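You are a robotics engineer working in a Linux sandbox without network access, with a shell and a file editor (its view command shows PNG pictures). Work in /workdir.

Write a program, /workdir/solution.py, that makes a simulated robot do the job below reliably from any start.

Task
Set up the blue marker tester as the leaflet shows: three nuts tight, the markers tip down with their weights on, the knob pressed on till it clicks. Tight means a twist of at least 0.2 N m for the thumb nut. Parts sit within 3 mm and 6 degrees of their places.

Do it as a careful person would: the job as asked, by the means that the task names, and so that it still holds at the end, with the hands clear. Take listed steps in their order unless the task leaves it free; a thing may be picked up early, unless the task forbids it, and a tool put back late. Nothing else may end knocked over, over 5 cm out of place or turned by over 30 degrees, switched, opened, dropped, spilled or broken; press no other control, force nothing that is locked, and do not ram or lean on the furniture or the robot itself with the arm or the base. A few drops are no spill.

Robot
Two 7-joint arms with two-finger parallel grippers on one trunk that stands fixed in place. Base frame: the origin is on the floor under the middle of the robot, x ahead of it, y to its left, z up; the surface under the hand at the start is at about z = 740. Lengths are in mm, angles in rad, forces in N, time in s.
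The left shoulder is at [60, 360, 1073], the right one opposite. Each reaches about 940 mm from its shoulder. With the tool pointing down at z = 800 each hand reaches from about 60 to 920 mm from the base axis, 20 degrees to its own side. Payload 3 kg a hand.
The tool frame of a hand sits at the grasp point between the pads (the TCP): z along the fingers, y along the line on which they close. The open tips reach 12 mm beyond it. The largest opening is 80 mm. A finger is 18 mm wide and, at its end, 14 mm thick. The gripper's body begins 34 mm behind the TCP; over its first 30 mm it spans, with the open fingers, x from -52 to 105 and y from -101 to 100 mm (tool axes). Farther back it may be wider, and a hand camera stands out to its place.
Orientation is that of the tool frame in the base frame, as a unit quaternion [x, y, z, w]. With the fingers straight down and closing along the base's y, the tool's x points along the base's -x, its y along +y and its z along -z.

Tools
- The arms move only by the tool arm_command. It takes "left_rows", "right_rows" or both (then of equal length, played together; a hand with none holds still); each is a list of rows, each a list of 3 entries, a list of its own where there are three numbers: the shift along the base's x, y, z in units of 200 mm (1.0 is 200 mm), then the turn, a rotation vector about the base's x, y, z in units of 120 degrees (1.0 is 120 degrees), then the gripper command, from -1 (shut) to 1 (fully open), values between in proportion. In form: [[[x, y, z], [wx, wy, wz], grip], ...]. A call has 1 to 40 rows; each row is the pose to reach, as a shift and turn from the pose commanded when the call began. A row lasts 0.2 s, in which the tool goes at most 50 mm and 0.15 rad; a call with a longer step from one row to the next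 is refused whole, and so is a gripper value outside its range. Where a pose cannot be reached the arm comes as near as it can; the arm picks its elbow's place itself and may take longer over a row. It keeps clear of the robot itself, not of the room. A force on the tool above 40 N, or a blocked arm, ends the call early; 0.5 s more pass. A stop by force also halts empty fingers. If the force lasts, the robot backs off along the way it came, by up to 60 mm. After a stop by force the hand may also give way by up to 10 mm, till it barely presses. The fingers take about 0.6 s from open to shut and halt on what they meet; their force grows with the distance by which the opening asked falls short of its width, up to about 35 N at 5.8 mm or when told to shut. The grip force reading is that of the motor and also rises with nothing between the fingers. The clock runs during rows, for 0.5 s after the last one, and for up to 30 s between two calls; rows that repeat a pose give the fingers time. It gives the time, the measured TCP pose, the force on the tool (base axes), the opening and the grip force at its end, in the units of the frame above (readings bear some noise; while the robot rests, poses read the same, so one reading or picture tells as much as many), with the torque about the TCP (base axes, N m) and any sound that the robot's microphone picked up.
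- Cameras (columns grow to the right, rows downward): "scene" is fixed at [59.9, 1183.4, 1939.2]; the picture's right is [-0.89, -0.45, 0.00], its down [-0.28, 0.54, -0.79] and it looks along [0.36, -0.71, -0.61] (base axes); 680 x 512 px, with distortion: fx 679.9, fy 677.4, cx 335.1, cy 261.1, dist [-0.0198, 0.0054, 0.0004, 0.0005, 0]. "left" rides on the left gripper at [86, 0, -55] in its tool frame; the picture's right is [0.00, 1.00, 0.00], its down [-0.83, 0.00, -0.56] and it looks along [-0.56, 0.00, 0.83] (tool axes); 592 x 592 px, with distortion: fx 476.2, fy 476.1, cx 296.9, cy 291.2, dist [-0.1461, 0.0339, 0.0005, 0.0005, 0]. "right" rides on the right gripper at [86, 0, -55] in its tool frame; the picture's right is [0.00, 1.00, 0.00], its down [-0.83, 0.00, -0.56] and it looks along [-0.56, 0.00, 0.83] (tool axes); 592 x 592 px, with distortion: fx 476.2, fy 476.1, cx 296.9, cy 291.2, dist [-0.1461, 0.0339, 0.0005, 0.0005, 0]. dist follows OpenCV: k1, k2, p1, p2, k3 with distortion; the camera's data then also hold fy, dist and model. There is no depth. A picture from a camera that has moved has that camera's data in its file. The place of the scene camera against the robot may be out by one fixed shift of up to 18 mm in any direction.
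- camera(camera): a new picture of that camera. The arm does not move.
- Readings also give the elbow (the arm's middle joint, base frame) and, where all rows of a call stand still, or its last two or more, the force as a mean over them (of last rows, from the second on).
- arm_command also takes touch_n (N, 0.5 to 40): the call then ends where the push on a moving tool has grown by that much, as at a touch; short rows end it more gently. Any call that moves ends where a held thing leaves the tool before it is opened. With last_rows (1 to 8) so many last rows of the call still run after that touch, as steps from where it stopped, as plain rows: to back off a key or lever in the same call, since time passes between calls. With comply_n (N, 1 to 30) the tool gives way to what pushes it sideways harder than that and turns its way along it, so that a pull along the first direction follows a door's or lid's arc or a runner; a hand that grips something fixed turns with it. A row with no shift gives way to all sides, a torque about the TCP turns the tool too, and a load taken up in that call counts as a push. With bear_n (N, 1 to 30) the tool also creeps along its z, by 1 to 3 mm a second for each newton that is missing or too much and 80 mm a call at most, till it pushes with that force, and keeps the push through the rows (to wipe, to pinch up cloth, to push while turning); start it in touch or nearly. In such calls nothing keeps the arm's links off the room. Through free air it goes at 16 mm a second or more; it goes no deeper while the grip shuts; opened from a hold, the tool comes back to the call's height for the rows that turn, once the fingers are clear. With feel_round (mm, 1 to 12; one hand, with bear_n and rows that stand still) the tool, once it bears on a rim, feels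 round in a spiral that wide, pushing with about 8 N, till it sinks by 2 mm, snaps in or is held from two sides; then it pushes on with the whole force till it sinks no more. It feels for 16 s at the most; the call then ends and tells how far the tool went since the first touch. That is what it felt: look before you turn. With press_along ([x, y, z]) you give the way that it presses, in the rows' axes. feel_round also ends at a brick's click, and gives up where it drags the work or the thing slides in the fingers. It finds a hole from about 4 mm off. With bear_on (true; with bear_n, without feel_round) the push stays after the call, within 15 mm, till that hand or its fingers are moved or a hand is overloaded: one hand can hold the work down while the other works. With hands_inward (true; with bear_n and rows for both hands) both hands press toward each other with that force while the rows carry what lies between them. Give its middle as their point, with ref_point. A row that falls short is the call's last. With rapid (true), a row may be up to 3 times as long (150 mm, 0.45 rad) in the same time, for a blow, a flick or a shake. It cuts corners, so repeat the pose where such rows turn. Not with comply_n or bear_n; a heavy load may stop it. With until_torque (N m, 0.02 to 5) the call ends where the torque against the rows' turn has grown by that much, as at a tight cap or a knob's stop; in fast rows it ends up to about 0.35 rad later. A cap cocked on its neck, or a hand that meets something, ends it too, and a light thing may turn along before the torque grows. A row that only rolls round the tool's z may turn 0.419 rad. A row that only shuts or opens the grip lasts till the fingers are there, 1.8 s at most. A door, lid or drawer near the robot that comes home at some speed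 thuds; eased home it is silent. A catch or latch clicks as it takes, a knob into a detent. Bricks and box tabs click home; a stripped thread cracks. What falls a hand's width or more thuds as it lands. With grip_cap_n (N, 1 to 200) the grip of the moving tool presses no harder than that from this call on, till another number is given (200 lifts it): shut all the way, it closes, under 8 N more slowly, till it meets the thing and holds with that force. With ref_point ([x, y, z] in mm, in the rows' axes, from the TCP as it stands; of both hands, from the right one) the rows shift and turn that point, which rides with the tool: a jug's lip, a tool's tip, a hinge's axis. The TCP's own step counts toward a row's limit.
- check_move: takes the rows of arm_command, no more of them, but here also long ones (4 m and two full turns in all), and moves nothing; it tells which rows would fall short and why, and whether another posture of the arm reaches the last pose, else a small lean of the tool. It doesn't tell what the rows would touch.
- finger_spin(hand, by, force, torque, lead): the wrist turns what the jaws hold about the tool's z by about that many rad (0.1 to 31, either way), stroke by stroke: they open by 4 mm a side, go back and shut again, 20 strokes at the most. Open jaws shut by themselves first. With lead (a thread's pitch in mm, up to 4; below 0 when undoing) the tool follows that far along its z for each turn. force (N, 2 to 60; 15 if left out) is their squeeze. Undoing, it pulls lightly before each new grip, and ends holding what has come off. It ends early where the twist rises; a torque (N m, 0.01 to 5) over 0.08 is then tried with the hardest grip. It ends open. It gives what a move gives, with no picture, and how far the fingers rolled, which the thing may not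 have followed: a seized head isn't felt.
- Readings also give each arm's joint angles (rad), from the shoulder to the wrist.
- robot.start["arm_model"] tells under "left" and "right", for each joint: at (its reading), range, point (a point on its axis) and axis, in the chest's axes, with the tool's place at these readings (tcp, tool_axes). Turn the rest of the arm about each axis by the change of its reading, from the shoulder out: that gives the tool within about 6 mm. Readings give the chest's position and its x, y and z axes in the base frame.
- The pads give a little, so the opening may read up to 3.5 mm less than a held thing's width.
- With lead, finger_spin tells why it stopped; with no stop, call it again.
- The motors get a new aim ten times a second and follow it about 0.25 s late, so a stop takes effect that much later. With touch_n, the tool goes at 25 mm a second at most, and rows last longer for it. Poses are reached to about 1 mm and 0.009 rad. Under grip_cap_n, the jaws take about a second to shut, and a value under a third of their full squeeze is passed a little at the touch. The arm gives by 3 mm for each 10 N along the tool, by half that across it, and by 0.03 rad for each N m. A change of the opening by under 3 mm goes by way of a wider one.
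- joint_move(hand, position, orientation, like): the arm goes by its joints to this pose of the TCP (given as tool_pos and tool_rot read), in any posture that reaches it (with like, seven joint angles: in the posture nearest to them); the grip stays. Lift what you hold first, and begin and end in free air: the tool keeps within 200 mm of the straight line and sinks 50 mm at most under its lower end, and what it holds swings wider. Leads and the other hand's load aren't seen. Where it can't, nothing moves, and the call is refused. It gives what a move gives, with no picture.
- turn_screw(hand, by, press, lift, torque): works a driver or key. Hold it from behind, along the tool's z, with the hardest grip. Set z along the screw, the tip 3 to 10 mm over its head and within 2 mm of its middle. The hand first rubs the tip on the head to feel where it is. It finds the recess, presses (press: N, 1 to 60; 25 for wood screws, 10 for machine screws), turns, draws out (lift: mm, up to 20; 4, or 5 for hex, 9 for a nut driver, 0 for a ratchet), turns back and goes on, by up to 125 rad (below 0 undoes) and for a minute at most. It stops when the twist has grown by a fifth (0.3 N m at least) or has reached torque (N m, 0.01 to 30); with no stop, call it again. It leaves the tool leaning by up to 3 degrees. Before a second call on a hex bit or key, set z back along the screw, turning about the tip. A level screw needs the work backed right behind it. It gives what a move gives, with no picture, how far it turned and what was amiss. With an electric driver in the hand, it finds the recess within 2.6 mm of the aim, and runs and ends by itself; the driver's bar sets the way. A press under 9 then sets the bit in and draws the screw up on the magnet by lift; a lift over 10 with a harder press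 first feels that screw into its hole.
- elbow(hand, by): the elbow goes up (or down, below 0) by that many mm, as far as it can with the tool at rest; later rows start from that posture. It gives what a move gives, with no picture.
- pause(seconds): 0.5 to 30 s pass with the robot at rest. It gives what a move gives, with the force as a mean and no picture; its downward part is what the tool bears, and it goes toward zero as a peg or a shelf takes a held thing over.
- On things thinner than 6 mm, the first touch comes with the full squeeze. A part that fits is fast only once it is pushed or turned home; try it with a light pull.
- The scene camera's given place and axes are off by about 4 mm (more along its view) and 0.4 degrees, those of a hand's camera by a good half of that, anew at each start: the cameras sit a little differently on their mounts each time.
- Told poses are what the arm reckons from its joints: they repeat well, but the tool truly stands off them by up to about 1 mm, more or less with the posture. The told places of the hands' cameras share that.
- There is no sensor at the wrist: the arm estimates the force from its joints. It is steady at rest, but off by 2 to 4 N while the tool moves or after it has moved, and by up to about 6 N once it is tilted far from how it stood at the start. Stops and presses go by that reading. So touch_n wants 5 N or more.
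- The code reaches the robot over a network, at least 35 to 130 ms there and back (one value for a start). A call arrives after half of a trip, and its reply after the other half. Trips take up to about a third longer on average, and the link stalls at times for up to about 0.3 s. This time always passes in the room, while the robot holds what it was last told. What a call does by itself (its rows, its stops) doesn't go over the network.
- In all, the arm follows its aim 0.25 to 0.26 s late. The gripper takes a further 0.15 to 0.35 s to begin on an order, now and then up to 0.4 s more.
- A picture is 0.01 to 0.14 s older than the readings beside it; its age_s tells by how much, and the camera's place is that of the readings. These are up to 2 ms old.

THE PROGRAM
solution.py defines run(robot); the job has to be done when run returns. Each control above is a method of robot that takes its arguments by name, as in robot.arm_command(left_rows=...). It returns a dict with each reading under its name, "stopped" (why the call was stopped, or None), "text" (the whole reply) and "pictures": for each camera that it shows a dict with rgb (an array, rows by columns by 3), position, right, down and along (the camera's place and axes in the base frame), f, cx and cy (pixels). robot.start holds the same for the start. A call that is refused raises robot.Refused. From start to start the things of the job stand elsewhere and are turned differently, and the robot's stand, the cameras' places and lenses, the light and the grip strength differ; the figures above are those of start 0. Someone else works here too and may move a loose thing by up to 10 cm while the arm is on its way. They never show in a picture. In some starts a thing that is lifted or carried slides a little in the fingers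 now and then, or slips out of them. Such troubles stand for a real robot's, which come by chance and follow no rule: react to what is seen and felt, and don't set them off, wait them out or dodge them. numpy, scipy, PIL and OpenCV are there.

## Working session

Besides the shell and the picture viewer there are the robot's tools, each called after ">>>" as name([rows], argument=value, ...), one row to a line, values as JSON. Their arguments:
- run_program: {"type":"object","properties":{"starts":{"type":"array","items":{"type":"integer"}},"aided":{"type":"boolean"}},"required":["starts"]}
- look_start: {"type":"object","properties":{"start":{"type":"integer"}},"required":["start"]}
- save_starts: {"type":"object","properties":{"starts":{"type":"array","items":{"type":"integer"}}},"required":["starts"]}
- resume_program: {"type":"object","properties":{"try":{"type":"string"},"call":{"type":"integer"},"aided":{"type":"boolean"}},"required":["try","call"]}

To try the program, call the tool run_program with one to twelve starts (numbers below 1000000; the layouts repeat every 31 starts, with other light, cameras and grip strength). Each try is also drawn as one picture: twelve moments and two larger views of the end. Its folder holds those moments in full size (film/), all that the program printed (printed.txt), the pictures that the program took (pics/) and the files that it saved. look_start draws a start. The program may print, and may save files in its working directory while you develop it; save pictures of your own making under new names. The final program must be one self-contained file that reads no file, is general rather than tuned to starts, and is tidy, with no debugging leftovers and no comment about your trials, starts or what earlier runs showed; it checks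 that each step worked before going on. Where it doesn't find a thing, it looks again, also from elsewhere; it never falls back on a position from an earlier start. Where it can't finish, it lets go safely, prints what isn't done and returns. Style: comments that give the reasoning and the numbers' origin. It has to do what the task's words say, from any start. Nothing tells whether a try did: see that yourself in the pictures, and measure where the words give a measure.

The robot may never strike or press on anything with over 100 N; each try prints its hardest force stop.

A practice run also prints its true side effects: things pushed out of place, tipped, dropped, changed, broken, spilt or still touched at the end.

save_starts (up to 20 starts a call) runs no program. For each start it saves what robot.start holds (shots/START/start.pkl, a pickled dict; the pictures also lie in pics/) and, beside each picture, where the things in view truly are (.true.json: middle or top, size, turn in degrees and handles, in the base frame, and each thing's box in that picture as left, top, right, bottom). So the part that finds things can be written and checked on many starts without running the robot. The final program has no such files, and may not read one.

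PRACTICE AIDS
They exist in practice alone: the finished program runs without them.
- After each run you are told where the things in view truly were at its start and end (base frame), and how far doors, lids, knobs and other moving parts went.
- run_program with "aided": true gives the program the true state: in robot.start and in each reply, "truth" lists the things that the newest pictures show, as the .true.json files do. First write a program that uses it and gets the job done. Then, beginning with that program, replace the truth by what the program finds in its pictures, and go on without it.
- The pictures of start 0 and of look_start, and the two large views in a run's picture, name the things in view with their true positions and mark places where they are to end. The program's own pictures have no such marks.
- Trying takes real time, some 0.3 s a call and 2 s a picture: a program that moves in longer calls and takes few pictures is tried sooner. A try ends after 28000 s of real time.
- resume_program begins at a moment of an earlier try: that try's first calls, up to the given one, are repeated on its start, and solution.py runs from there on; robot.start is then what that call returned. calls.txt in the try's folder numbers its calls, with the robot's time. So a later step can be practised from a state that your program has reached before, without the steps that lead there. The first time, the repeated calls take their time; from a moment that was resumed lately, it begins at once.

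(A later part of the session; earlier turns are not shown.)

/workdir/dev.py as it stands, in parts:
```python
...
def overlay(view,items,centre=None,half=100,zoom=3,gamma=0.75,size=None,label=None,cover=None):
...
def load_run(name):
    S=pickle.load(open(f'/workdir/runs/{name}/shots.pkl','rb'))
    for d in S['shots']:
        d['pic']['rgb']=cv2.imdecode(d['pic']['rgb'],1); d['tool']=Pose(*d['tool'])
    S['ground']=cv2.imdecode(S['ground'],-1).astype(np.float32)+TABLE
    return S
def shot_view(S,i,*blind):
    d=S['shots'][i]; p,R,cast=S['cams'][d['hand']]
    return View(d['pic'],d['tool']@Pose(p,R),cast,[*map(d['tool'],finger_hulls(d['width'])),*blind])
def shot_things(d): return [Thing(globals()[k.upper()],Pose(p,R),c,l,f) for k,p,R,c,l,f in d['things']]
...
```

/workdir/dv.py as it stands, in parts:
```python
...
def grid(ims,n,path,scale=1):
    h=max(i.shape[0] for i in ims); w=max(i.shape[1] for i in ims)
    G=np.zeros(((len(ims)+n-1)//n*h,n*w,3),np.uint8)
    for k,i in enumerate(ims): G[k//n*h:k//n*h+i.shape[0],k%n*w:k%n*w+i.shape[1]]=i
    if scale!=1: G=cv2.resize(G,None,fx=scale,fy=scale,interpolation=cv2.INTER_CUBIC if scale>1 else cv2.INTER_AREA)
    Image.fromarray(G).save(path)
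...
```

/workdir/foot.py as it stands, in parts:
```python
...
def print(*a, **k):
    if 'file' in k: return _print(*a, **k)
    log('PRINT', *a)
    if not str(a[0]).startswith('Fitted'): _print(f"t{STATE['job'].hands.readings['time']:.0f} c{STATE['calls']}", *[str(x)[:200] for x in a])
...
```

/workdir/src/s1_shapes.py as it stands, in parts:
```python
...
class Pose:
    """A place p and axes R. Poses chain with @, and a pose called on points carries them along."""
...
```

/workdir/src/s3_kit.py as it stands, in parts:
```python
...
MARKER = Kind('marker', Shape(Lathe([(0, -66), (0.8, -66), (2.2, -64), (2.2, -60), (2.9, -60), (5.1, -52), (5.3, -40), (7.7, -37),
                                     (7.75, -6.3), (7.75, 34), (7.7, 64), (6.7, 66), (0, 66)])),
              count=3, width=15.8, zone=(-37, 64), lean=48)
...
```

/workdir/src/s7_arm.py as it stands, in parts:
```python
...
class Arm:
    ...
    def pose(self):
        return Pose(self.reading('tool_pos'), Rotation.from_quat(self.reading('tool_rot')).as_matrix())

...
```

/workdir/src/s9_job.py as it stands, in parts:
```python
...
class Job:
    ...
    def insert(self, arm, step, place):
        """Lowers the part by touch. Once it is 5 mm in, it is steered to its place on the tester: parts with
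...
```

```bash
cd /workdir; export OMP_NUM_THREADS=1; timeout 550 python /tmp/w3.py 026_start0 026_start1 026_start3 026_start15 026_start21 026_start24
```

```text
0 85 +1.5 -2.7 -0.4 s0.70 (+1 -3 b+1 -1) | +3.5 +0.3 -0.4 s0.67 (+4 +0 b+1 +0) | -1.7 +1.7 -0.4 s0.72 (-2 +2 b+0 +0)
0 89 -1.0 -2.5 -0.3 s0.57 (-1 -3 b+0 -1) | -0.8 -2.0 -0.2 s0.66 (-1 -2 b+0 +0) | -2.1 +1.7 -0.3 s0.68 (-2 +1 b+0 +0)
0 93 +3.0 +0.1 -0.6 s0.69 (+3 +0 b+1 +0) | -0.8 -2.1 -0.5 s0.72 (-1 -2 b+0 +0) | -2.8 -1.3 -0.5 s0.61 (-3 -1 b+0 -1)
0 97 -0.9 -2.7 -0.6 s0.64 (-1 -3 b+0 -1) | -1.0 -2.3 -0.6 s0.68 (-1 -2 b+0 -1) | +1.6 +0.2 -0.7 s0.67 (+2 +0 b+1 +0)
0 100 -0.0 +0.9 -0.5 s0.59 (+0 +1 b+0 +0) | -1.0 -2.1 -0.5 s0.63 (-1 -2 b+0 -1) | +1.5 +1.1 -0.5 s0.64 (+2 +1 b+1 +0)
   tester err [-0.18 -0.85 -0.  ] yaw -0.01 eyes [array([ 88.,  38., 119.]), array([-106.,  103.,  143.])]
1 96 +3.4 -1.7 +0.3 s0.64 (+4 -2 b+1 +0) | -2.3 +2.1 +0.3 s0.69 (-2 +2 b+0 +1) | +2.7 -0.9 +0.2 s0.68 (+3 -1 b+0 +0)
1 101 +0.1 +2.4 +0.3 s0.65 (+0 +2 b+0 +1) | -2.7 +0.3 +0.4 s0.64 (-3 +0 b+0 +0) | +1.4 +2.0 +0.3 s0.65 (+2 +2 b+0 +1)
   tester err [-0.69 -0.81 -0.  ] yaw -0.02 eyes [array([103., 104., 141.]), array([-86.,  38., 117.])]
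3 100 +2.4 -2.5 +0.1 s0.62 (+3 -2 b+0 -1) | -1.5 -3.9 +0.2 s0.68 (-2 -4 b+0 -1) | +2.6 -4.5 +0.2 s0.65 (+3 -5 b+0 -1)
3 105 -0.7 +1.3 +0.2 s0.64 (-1 +2 b+0 +0) | -0.8 -3.7 +0.1 s0.62 (-1 -4 b+0 -1) | +2.4 -2.9 +0.1 s0.65 (+3 -3 b+1 -1)
3 109 -0.9 +1.1 +0.4 s0.66 (-1 +2 b+0 +0) | -1.5 +0.1 +0.4 s0.63 (-1 +0 b+0 +0) | -1.5 +0.8 +0.3 s0.64 (-1 +1 b+0 +0)
   tester err [-0.   -0.18 -0.  ] yaw -0.13 eyes [array([ 66.,  -8., 124.]), array([-115.,   37.,  151.])]
15 125 -2.1 -2.8 +0.7 s0.59 (-2 -3 b+0 +0) | +2.4 -2.6 +0.7 s0.68 (+2 -3 b+1 -1) | -0.8 +2.4 +0.8 s0.70 (-1 +2 b+0 +0)
15 129 -0.4 -3.1 +1.0 s0.55 (-1 -3 b+0 -1) | +0.1 -2.7 +0.6 s0.57 (+0 -3 b+0 -1) | -1.0 +2.2 +0.8 s0.61 (-1 +2 b+0 +0)
15 132 -2.5 -0.9 +0.9 s0.63 (-3 -1 b+0 +0) | +0.0 -2.9 +1.1 s0.61 (+0 -3 b+0 -1) | -1.1 +2.5 +1.4 s0.65 (-1 +2 b+0 +0)
15 136 -2.5 -1.0 +0.9 s0.65 (-3 -1 b+0 +0) | -0.3 +1.8 +0.9 s0.65 (+0 +2 b+0 +1) | +0.2 -1.6 +0.9 s0.65 (+0 -2 b+0 +0)
   tester err [-0.26 -0.69 -0.  ] yaw 0.08 eyes [array([ 90.,  39., 117.]), array([-85.,  -8., 109.])]
21 136 -2.1 +1.5 +0.1 s0.61 (-2 +2 b-1 +0) | -2.3 -3.1 +0.1 s0.68 (-2 -3 b+0 -1) | -2.5 -1.8 +0.3 s0.71 (-2 -2 b+0 +0)
21 140 -2.4 +1.3 +0.3 s0.64 (-2 +2 b-1 +0) | -2.5 +2.2 +0.2 s0.57 (-2 +2 b+0 +0) | +0.1 -2.8 +0.2 s0.65 (+0 -3 b+1 -1)
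21 145 +1.0 +2.4 +0.1 s0.68 (+1 +3 b+0 +0) | -2.4 +1.4 +0.2 s0.68 (-3 +1 b+0 +0) | -2.5 +0.6 +0.3 s0.70 (-3 +0 b+0 +0)
21 148 +0.8 +2.5 +0.3 s0.62 (+1 +3 b+0 +0) | -2.1 +1.8 +0.2 s0.66 (-2 +2 b+0 +0) | -2.7 +0.6 +0.3 s0.67 (-3 +0 b-1 +0)
21 152 +0.8 +2.9 -0.1 s0.70 (+1 +3 b+0 +0) | -2.3 +2.1 +0.1 s0.70 (-2 +2 b+0 +0) | -1.7 -1.8 +0.4 s0.70 (-2 -2 b+0 -1)
   tester err [-0.8  -0.95 -0.  ] yaw 0.02 eyes [array([106., 101., 142.]), array([-90.,  42., 118.])]
24 117 -1.8 -0.6 -0.5 s0.53 (-2 -1 b+0 +0) | +0.8 -2.5 -0.3 s0.54 (+1 -2 b+1 +0) | +1.1 -3.5 -0.3 s0.50 (+1 -4 b+1 +0)
24 120 -2.1 -0.8 +0.0 s0.65 (-2 -1 b+0 +0) | +0.7 -2.7 -0.1 s0.64 (+1 -2 b+1 +0) | -0.3 -2.2 +0.9 s0.28 (+0 -4 b+1 +0)
24 123 -2.0 -1.0 +0.1 s0.65 (-2 -1 b+0 +0) | -1.3 -2.7 -0.0 s0.58 (-1 -2 b+0 +0) | -0.4 -3.9 -0.0 s0.62 (+0 -4 b+1 +0)
24 127 -2.3 -1.1 -0.1 s0.50 (-2 +0 b+0 +0) | +1.6 -2.2 -0.3 s0.52 (+2 -2 b+1 +0) | +0.2 +0.9 +1.1 s0.08 (+1 -3 b+1 +0)
24 141 -2.0 -0.6 -0.2 s0.62 (-2 +0 b+0 +0) | +1.8 -2.1 -0.4 s0.62 (+2 -2 b+1 +0) | +0.8 -3.0 -0.3 s0.63 (+1 -3 b+1 +0)
24 145 -2.1 -0.7 -0.3 s0.60 (-2 +0 b+0 +0) | -1.4 -2.5 -0.3 s0.51 (-1 -2 b+0 +0) | +0.4 -3.5 -0.2 s0.56 (+0 -3 b+0 +0)
   tester err [-0.18 -0.1  -0.  ] yaw 0.04 eyes [array([113.,  39., 153.]), array([-84., -22., 160.])]
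[-0.07  0.06] [0.33 0.62]
```

```bash
cd /workdir; export OMP_NUM_THREADS=1; cat > /tmp/v1.py <<'E'
import sys; sys.path.insert(0,'/workdir')
from dev import *
S=load_run('026_start3')
ims=[]
for j in (99,100):
    d=S['shots'][j]; v=shot_view(S,j); th=shot_things(d)
    ims.append(overlay(v,[],th[0].pose([42,0,80]),half=220,size=700))
for j,d in enumerate(S['shots']):
    if d['step'] in (12,13,14): print(j,d['step'],d['hand'],d['held'] and d['held'][1],d['tool'].p,round(180-d['tool'].tilt),round(d['tool'].yaw+180))
grid(ims,2,'/tmp/a.png')
E
python /tmp/v1.py; grep -h "TAKE.*marker" runs/026*/log.txt | awk '{print $4,$5,$9,$10,$11,$12,$13,$14,$15,$16,$17,$18,$19,$20,$(NF-3),$(NF-2),$(NF-1),$NF}' | head -50
```

```text
81 12 left None [776.7 125.8 930.3] 5 263
82 12 left [ 4.95  0.   37.  ] [742.3 -51.4 995.5] 6 307
83 12 left None [735.4 -41.1 972.5] 6 307
84 13 left None [775.3  74.7 930.3] 0 286
85 13 left [ 7.47  0.   42.76] [ 741.7  -89.7 1001.3] 10 300
86 13 left None [743.5 -91.  986.2] 10 300
87 14 left None [775.3 167.1 931.2] 0 256
88 14 left [19.64  0.   54.7 ] [ 741.7 -130.3 1016.5] 20 307
89 14 left None [712.5 -91.  986.5] 0 307
TAKE blackmarker ] T1.4 left price 1.5 pitch -15 at [ 0. 0. 37.7] lean 15 yaw 330
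TAKE bluemarker ] T1.3 left price 3.6 pitch -25 at [ 0. 0. 58.7] lean 25 yaw 300
TAKE redmarker ] T1.6 left price 6.6 pitch -31 at [ 0. 0. 55.7] lean 31 yaw 307
TAKE blackmarker ] T1.2 right price 0.8 pitch -10 at [ 0. 0. 41.2] lean 10 yaw 67
TAKE bluemarker ] T1.4 right price 0.3 pitch -6 at [ 0. 0. 36.7] lean 6 yaw 60
TAKE redmarker ] T1.4 right price 1.8 pitch -15 at [ 0. 0. 50.7] lean 15 yaw 60
TAKE bluemarker ] T1.4 left price 7.9 pitch 37 at [ 0. 0. 59.] lean 38 yaw 239
TAKE redmarker ] T1.3 left price 7.7 pitch 37 at [ 0. 0. 59.] lean 38 yaw 248
TAKE bluemarker ] T1.3 left price 7.7 pitch 37 at [ 0. 0. 59.] lean 38 yaw 260
TAKE bluemarker ] T3.9 right price 9.8 pitch 37 at [ 0. 0. 59.] lean 38 yaw 183
blackmarker [782.1 T1.2 left price 0.1 pitch 0 at [ 0. 0. 56.] open lean 0 yaw 293
bluemarker [779.6 T4.1 left price 0.0 pitch -3 at [ 0. 0. 56.5] open lean 3 yaw 285
redmarker [781.7 T1.5 left price 0.1 pitch -3 at [ 0. 0. 36.3] open lean 3 yaw 300
TAKE bluemarker ] T1.2 right price 7.0 pitch 37 at [ 0. 0. 59.] lean 36 yaw 120
TAKE blackmarker ] T1.3 right price 0.2 pitch -3 at [ 0. 0. 36.3] lean 3 yaw 60
bluemarker [770.6 T0.9 right price 0.0 pitch 0 at [ 0. 0. 35.8] open lean 0 yaw 60
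redmarker [768.2 T1.3 right price 0.7 pitch -10 at [ 0. 0. 37.2] open lean 10 yaw 53
TAKE blackmarker ] T1.3 left price 0.2 pitch -6 at [ 0. 0. 36.7] lean 6 yaw 308
TAKE bluemarker ] T1.3 left price 1.1 pitch -10 at [ 0. 0. 41.2] lean 10 yaw 293
TAKE redmarker ] T1.2 left price 2.2 pitch -20 at [ 0. 0. 58.4] lean 20 yaw 300
TAKE redmarker ] T1.4 left price 10.4 pitch 37 at [ 0. 0. 59.] lean 38 yaw 172
TAKE bluemarker ] T1.4 right price 8.0 pitch 37 at [ 0. 0. 59.] lean 36 yaw 120
TAKE blackmarker ] T1.0 left price 0.2 pitch -6 at [ 0. 0. 36.7] lean 6 yaw 307
bluemarker [776.8 T1.3 left price 1.0 pitch -10 at [ 0. 0. 43.7] open lean 10 yaw 300
redmarker [773.8 T1.4 left price 2.3 pitch -20 at [ 0. 0. 58.4] open lean 20 yaw 307
TAKE bluemarker ] T1.6 right price 7.0 pitch 37 at [ 0. 0. 59.] lean 36 yaw 117
TAKE bluemarker ] T1.5 right price 7.0 pitch 37 at [ 0. 0. 59.] lean 36 yaw 117
TAKE blackmarker ] T1.2 left price 0.2 pitch -6 at [ 0. 0. 36.7] lean 6 yaw 308
TAKE bluemarker ] T1.4 left price 1.1 pitch -10 at [ 0. 0. 41.2] lean 10 yaw 293
TAKE redmarker ] T1.3 left price 2.3 pitch -15 at [ 0. 0. 54.7] lean 15 yaw 308
```

View /tmp/a.png

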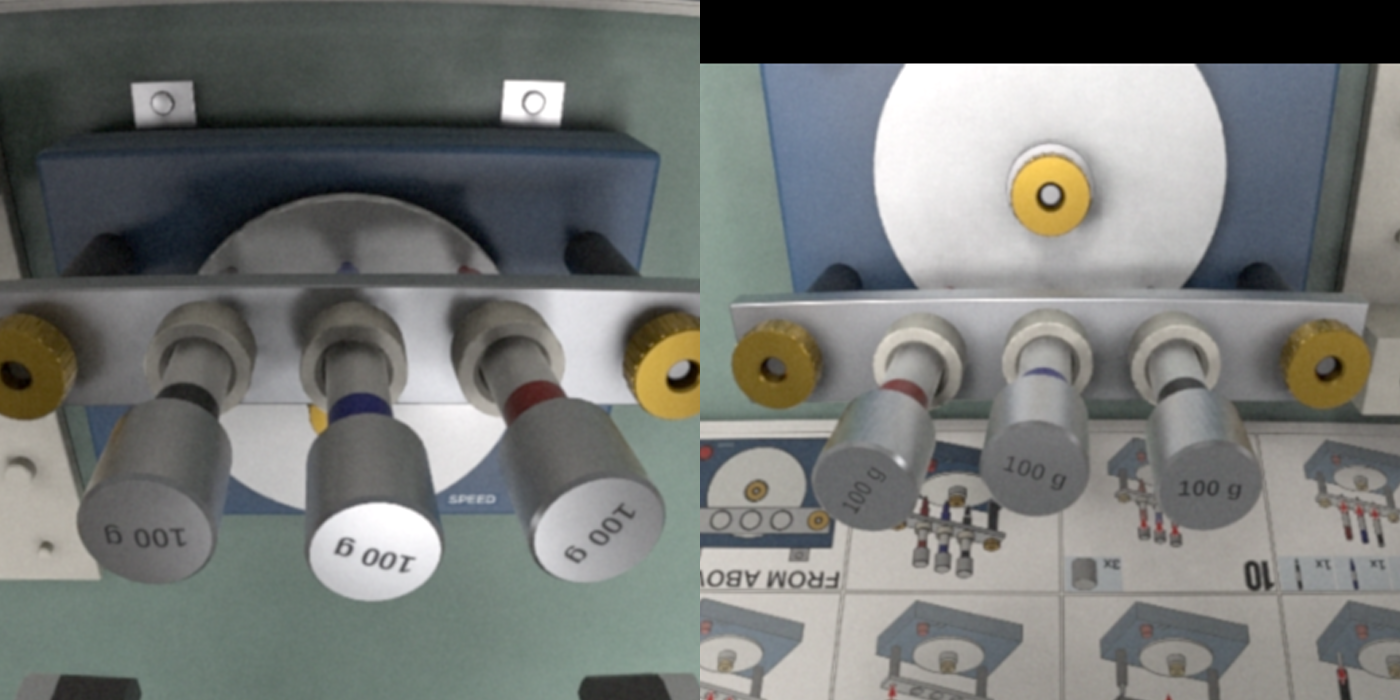

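```bash
cd /workdir; export OMP_NUM_THREADS=1; cat > /tmp/v1.py <<'E'
import sys; sys.path.insert(0,'/workdir')
from dev import *
S=load_run('026_start3')
ims=[]
for j in (82,85,88):
    d=S['shots'][j]; v=shot_view(S,j); th=shot_things(d)
    ims.append(overlay(v,[],None,size=592))
for j in (82,85,88):
    d=S['shots'][j]; v=shot_view(S,j); th=shot_things(d)
    P=d['tool']@Pose(*d['held'][1:])
    ims.append(overlay(v,[(MARKER.shape,P)],P([0,0,-20]),half=130,size=592))
grid(ims,3,'/tmp/a.png')
E
python /tmp/v1.py; awk '/STEP the black marker/,/STEP the left weight/' runs/026_start3/log.txt | cut -c1-200 | head -90
```

```text
[ 988.5 c403] STEP the black marker
[ 988.5 c403] TAKE blackmarker [776.2 115.6 820. ] T1.0 left price 0.2 pitch -6 at [ 0.   0.  36.7] open 30 pick [776.  115.  856.7] lean 5 yaw 263 place [742.1 -50.3 898.7] lean 6 yaw 307
      . 992.0 c404 r n13  p[400.0, -479.9, 1059.4] F[-1.3, 0.2, 0.3] T[0.11, -0.34, 0.02] w38.2 g0 e1295  
      . 995.6 c405 l n14  p[776.7, 125.8, 930.3] F[-1.2, -2.8, 3.6] T[0.24, -0.1, -0.07] w29.6 g0 e1232  
[ 995.6 c406] picture: #81 (0.0s)
[ 995.6 c406] refit: marker [775.4 116.1 820. ] T0.6 score 0.38 (0.0s)
[ 995.6 c406] examine: marker was [776.2 115.6 820. ] T1.0 seen [775.4 116.1 820. ] T0.6 err [-0.6 -0.9  0. ] trueT1 (0.1s)
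      . 997.5 c407 l n6  p[775.9, 115.7, 884.5] F[0.0, -2.7, 0.2] T[0.12, -0.06, -0.07] w29.6 g0 e1211  
      . 998.5 c408 l n2  p[776.0, 115.7, 884.4] F[0.0, -3.2, 0.1] T[0.16, -0.05, -0.1] w29.6 g0 e1211  
      . 1000.7 c409 l n8 {'touch_n': 8} p[774.4, 115.7, 857.4] F[-0.9, -1.9, 1.7] T[0.19, -0.06, 0.01] w29.6 g0 e1200  
      . 1001.9 c410 l n1  p[774.8, 114.6, 857.3] F[-1.0, -3.0, 1.9] T[0.26, -0.07, -0.04] w14.8 g35 e1200  
      . 1003.3 c411 l n4  p[775.3, 115.5, 875.1] F[0.3, -1.8, 0.1] T[-0.02, -0.03, -0.23] w14.8 g35 e1207  
      . 1007.9 c412 l n20  p[742.3, -51.4, 995.5] F[-2.1, -3.0, 2.0] T[0.25, -0.16, 0.1] w14.8 g35 e1209  
[1007.9 c412]    before: held [ 5.  0. 37.] [741.9 -50.6 958.2] T0.4
[1007.9 c413] picture: #82 (0.0s)
[1007.9 c413] look_past_load: held [ 5.6  0.1 36.9] load [741.6 -50.  958.2] T0.5 err [ 0.6 -0.   0.2] trueT1 (0.2s)
[1007.9 c413] drift: [ 0.  -0.2  0.1] yaw 0.02 (0.1s)
[1007.9 c413] sight: goal [742.3 -50.5 862.1] mouth [742.3 -50.5 874.1] (0.1s)
      . 1009.4 c414 l n3  p[743.2, -51.3, 981.4] F[-0.7, -3.8, 2.4] T[0.3, -0.04, 0.02] w14.8 g35 e1207  
      . 1013.7 c415 l n18 {'touch_n': 8} p[743.1, -52.2, 902.2] F[-0.6, -1.8, 0.8] T[0.21, -0.07, -0.06] w14.8 g35 e1185  
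      . 1015.0 c416 l n4 {'touch_n': 8} p[743.1, -51.3, 899.1] F[-1.1, -3.3, 8.2] T[0.45, 0.14, -0.05] w14.8 g35 e1182  
[1015.0 c416] short: False [-0.   0.3 -0.3] (0.0s)
[1015.0 c416] short: False [-0.   0.3 -0.3] (0.0s)
      . 1017.0 c417 l n1  p[743.1, -51.3, 899.1] F[0.9, -4.1, 1.7] T[0.36, 0.11, -0.06] w25.8 g0 e1183  
      . 1018.4 c418 l n4  p[743.3, -51.2, 915.4] F[-1.0, -3.8, 2.3] T[0.36, -0.11, -0.1] w25.8 g0 e1189  
      . 1020.9 c419 l n9  p[735.4, -41.1, 972.5] F[0.5, -1.3, 1.6] T[0.11, 0.0, 0.0] w25.8 g0 e1223  
[1020.9 c420] picture: #83 (0.0s)
[1020.9 c420] refit: marker [742.2 -50.6 862.6] T0.9 score 0.43 (0.0s)
[1020.9 c420] examine: marker was [742.1 -50.3 862. ] T0.0 seen [742.2 -50.6 862.6] T0.9 err [0.2 0.4 0.6] trueT1 (0.1s)
[1020.9 c420] PRINT Fitted the black marker.
[1020.9 c420] STEP the blue marker
[1020.9 c420] TAKE bluemarker [776.8  70.  820. ] T1.3 left price 1.0 pitch -10 at [ 0.   0.  43.7] open 30 pick [777.   69.  863.7] lean 9 yaw 286 place [742.  -90.3 905.7] lean 10 yaw 300
      . 1022.9 c421 l n5  p[775.3, 74.7, 930.3] F[-1.4, -1.1, 1.8] T[0.17, -0.22, -0.03] w29.8 g0 e1209  
[1022.9 c422] picture: #84 (0.0s)
[1022.9 c422] refit: marker [776.8  70.6 820. ] T1.3 score 0.45 (0.0s)
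[1022.9 c422] examine: marker was [776.8  70.  820. ] T1.3 seen [776.8  70.6 820. ] T1.3 err [-0.2 -0.4  0. ] trueT1 (0.1s)
      . 1025.5 c423 l n9  p[777.1, 69.4, 891.7] F[-0.8, -2.5, 3.0] T[0.33, 0.01, 0.07] w29.8 g0 e1209  
      . 1026.5 c424 l n2  p[777.1, 69.3, 891.9] F[-1.7, -2.8, 1.0] T[0.31, -0.07, 0.05] w29.8 g0 e1209  
      . 1028.7 c425 l n8 {'touch_n': 8} p[777.3, 69.6, 863.6] F[-0.2, -1.6, 1.8] T[0.2, 0.0, 0.0] w29.8 g0 e1195  
      . 1030.1 c426 l n1  p[777.2, 69.7, 863.4] F[-0.5, -1.7, 0.9] T[0.2, -0.04, 0.04] w14.8 g35 e1195  
      . 1031.5 c427 l n4  p[777.4, 69.3, 881.3] F[-0.4, -2.9, 1.8] T[0.23, 0.06, -0.12] w14.8 g35 e1203  
      . 1036.9 c428 l n24  p[741.7, -89.7, 1001.3] F[-0.3, -2.3, 1.2] T[0.24, 0.1, -0.03] w14.8 g35 e1190  
[1036.9 c428]    before: held [ 7.5  0.  42.8] [742.  -89.8 957.9] T0.3
[1036.9 c429] picture: #85 (0.0s)
[1036.9 c429] look_past_load: held [ 7.5  0.1 42.7] load [742.1 -89.8 958. ] T0.4 err [ 1.1  0.2 -0. ] trueT1 (0.2s)
[1036.9 c429] drift: [ 0.2 -0.1  0.1] yaw 0.04 (0.1s)
[1036.9 c429] sight: goal [742.8 -89.9 862.1] mouth [742.8 -89.9 874.1] (0.1s)
      . 1038.5 c430 l n3  p[742.3, -89.9, 988.0] F[-0.6, -3.5, 0.6] T[0.3, -0.03, 0.0] w14.8 g35 e1186  
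      . 1042.7 c431 l n18 {'touch_n': 8} p[743.1, -89.5, 907.9] F[-0.9, -1.1, 1.0] T[0.08, -0.07, -0.05] w14.8 g35 e1166  
      . 1044.1 c432 l n4 {'touch_n': 8} p[743.2, -89.5, 905.2] F[-1.3, -2.1, 6.6] T[0.32, 0.05, 0.04] w14.8 g35 e1164  
[1044.1 c432] short: False [ 0.4  0.3 -0.2] (0.0s)
[1044.1 c432] short: False [ 0.4  0.3 -0.2] (0.0s)
      . 1046.0 c433 l n1  p[743.2, -89.4, 905.1] F[-0.7, -2.5, 1.3] T[0.27, -0.03, 0.04] w25.8 g0 e1164  
      . 1047.4 c434 l n4  p[742.5, -89.6, 921.4] F[-1.1, -1.9, 1.9] T[0.17, -0.02, -0.11] w25.8 g0 e1171  
      . 1049.6 c435 l n8  p[743.5, -91.0, 986.2] F[-1.0, -1.8, 1.0] T[0.2, -0.12, 0.02] w25.8 g0 e1179  
[1049.6 c436] picture: #86 (0.0s)
[1049.6 c436] refit: marker [742.1 -90.2 861.2] T0.4 score 0.46 (0.0s)
[1049.6 c436] examine: marker was [742.  -90.3 862. ] T0.0 seen [742.1 -90.2 861.2] T0.4 err [ 0.1 -0.2 -0.8] trueT1 (0.1s)
[1049.6 c436] PRINT Fitted the blue marker.
[1049.6 c436] STEP the red marker
[1049.6 c436] TAKE redmarker [773.8 162.9 820. ] T1.4 left price 2.3 pitch -20 at [ 0.   0.  58.4] open 30 pick [772.4 163.1 878.3] lean 20 yaw 255 place [ 741.9 -130.3  920.4] lean 20 yaw 307
      . 1052.2 c437 l n8  p[775.3, 167.1, 931.2] F[0.9, -1.9, 2.4] T[0.2, 0.1, -0.15] w29.8 g0 e1244  
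[1052.2 c438] picture: #87 (0.0s)
[1052.2 c438] refit: marker [774.9 164.3 820. ] T1.3 score 0.51 (0.0s)
[1052.2 c438] examine: marker was [773.8 162.9 820. ] T1.4 seen [774.9 164.3 820. ] T1.3 err [ 1.9  0.3 -0. ] trueT1 (0.1s)
      . 1054.3 c439 l n7  p[772.3, 164.4, 906.7] F[-1.4, -2.7, 0.2] T[0.3, -0.13, -0.1] w29.8 g0 e1231  
      . 1055.3 c440 l n2  p[773.6, 163.7, 905.9] F[-1.7, -1.8, 1.4] T[0.25, -0.04, -0.06] w29.8 g0 e1229  
      . 1057.5 c441 l n8 {'touch_n': 8} p[773.2, 164.8, 878.0] F[-0.7, -4.8, 0.9] T[0.5, -0.02, -0.12] w29.8 g0 e1217  
      . 1058.7 c442 l n1  p[773.2, 164.8, 878.1] F[-0.7, -4.4, 0.8] T[0.45, -0.02, -0.14] w14.8 g35 e1217  
      . 1060.1 c443 l n4  p[773.1, 164.9, 896.4] F[-1.0, -3.9, 2.3] T[0.43, -0.06, -0.23] w14.8 g35 e1225  
      . 1065.3 c444 l n23  p[741.7, -130.3, 1016.5] F[-0.2, -2.9, 1.4] T[0.28, 0.04, -0.04] w14.8 g34 e1205  
[1065.3 c444]    before: held [19.6  0.  54.7] [ 742.  -130.3  958.4] T0.2
[1065.3 c445] picture: #88 (0.0s)
[1065.3 c445] look_past_load: held [19.3  0.  55. ] load [ 742.3 -130.7  958.2] T0.3 err [1.3 0.3 0.2] trueT1 (0.1s)
[1065.3 c445] drift: [ 0.9  0.1 -0. ] yaw 0.08 (0.1s)
[1065.3 c445] sight: goal [ 743.  -129.9  862. ] mouth [ 743.  -129.9  874. ] (0.1s)
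      . 1066.8 c446 l n3  p[742.7, -129.6, 1002.1] F[-0.8, -2.8, 1.3] T[0.3, -0.01, 0.01] w14.8 g34 e1203  
      . 1071.0 c447 l n18 {'touch_n': 8} p[743.3, -128.7, 923.1] F[-1.4, -2.5, 2.3] T[0.29, 0.03, 0.13] w14.8 g35 e1179  
      . 1072.6 c448 l n4 {'touch_n': 8} p[742.4, -129.6, 919.9] F[-0.6, -3.0, 8.2] T[0.46, 0.24, 0.07] w14.8 g35 e1178  
[1072.6 c448] short: False [-0.3 -0.3 -0.3] (0.0s)
[1072.6 c448] short: False [-0.3 -0.3 -0.3] (0.0s)
      . 1074.5 c449 l n1  p[742.4, -129.5, 919.9] F[-0.1, -3.7, 2.8] T[0.39, 0.06, 0.08] w25.8 g0 e1178  
      . 1075.9 c450 l n4  p[742.0, -129.3, 936.1] F[0.7, -3.7, 1.6] T[0.52, 0.14, -0.07] w25.8 g0 e1185  
      . 1078.0 c451 l n7  p[712.5, -91.0, 986.5] F[0.3, -1.6, 1.5] T[0.09, -0.1, -0.06] w25.8 g0 e1167  
[1078.0 c452] picture: #89 (0.0s)
[1078.0 c452] refit: marker [ 742.5 -130.3  862.9] T1.1 score 0.38 (0.0s)
[1078.0 c452] examine: marker was [ 741.9 -130.3  862. ] T0.0 seen [ 742.5 -130.3  862.9] T1.1 err [ 0.5 -0.3  0.9] trueT1 (0.1s)
[1078.0 c452] PRINT Fitted the red marker.
[1078.0 c452] STEP the left weight
```

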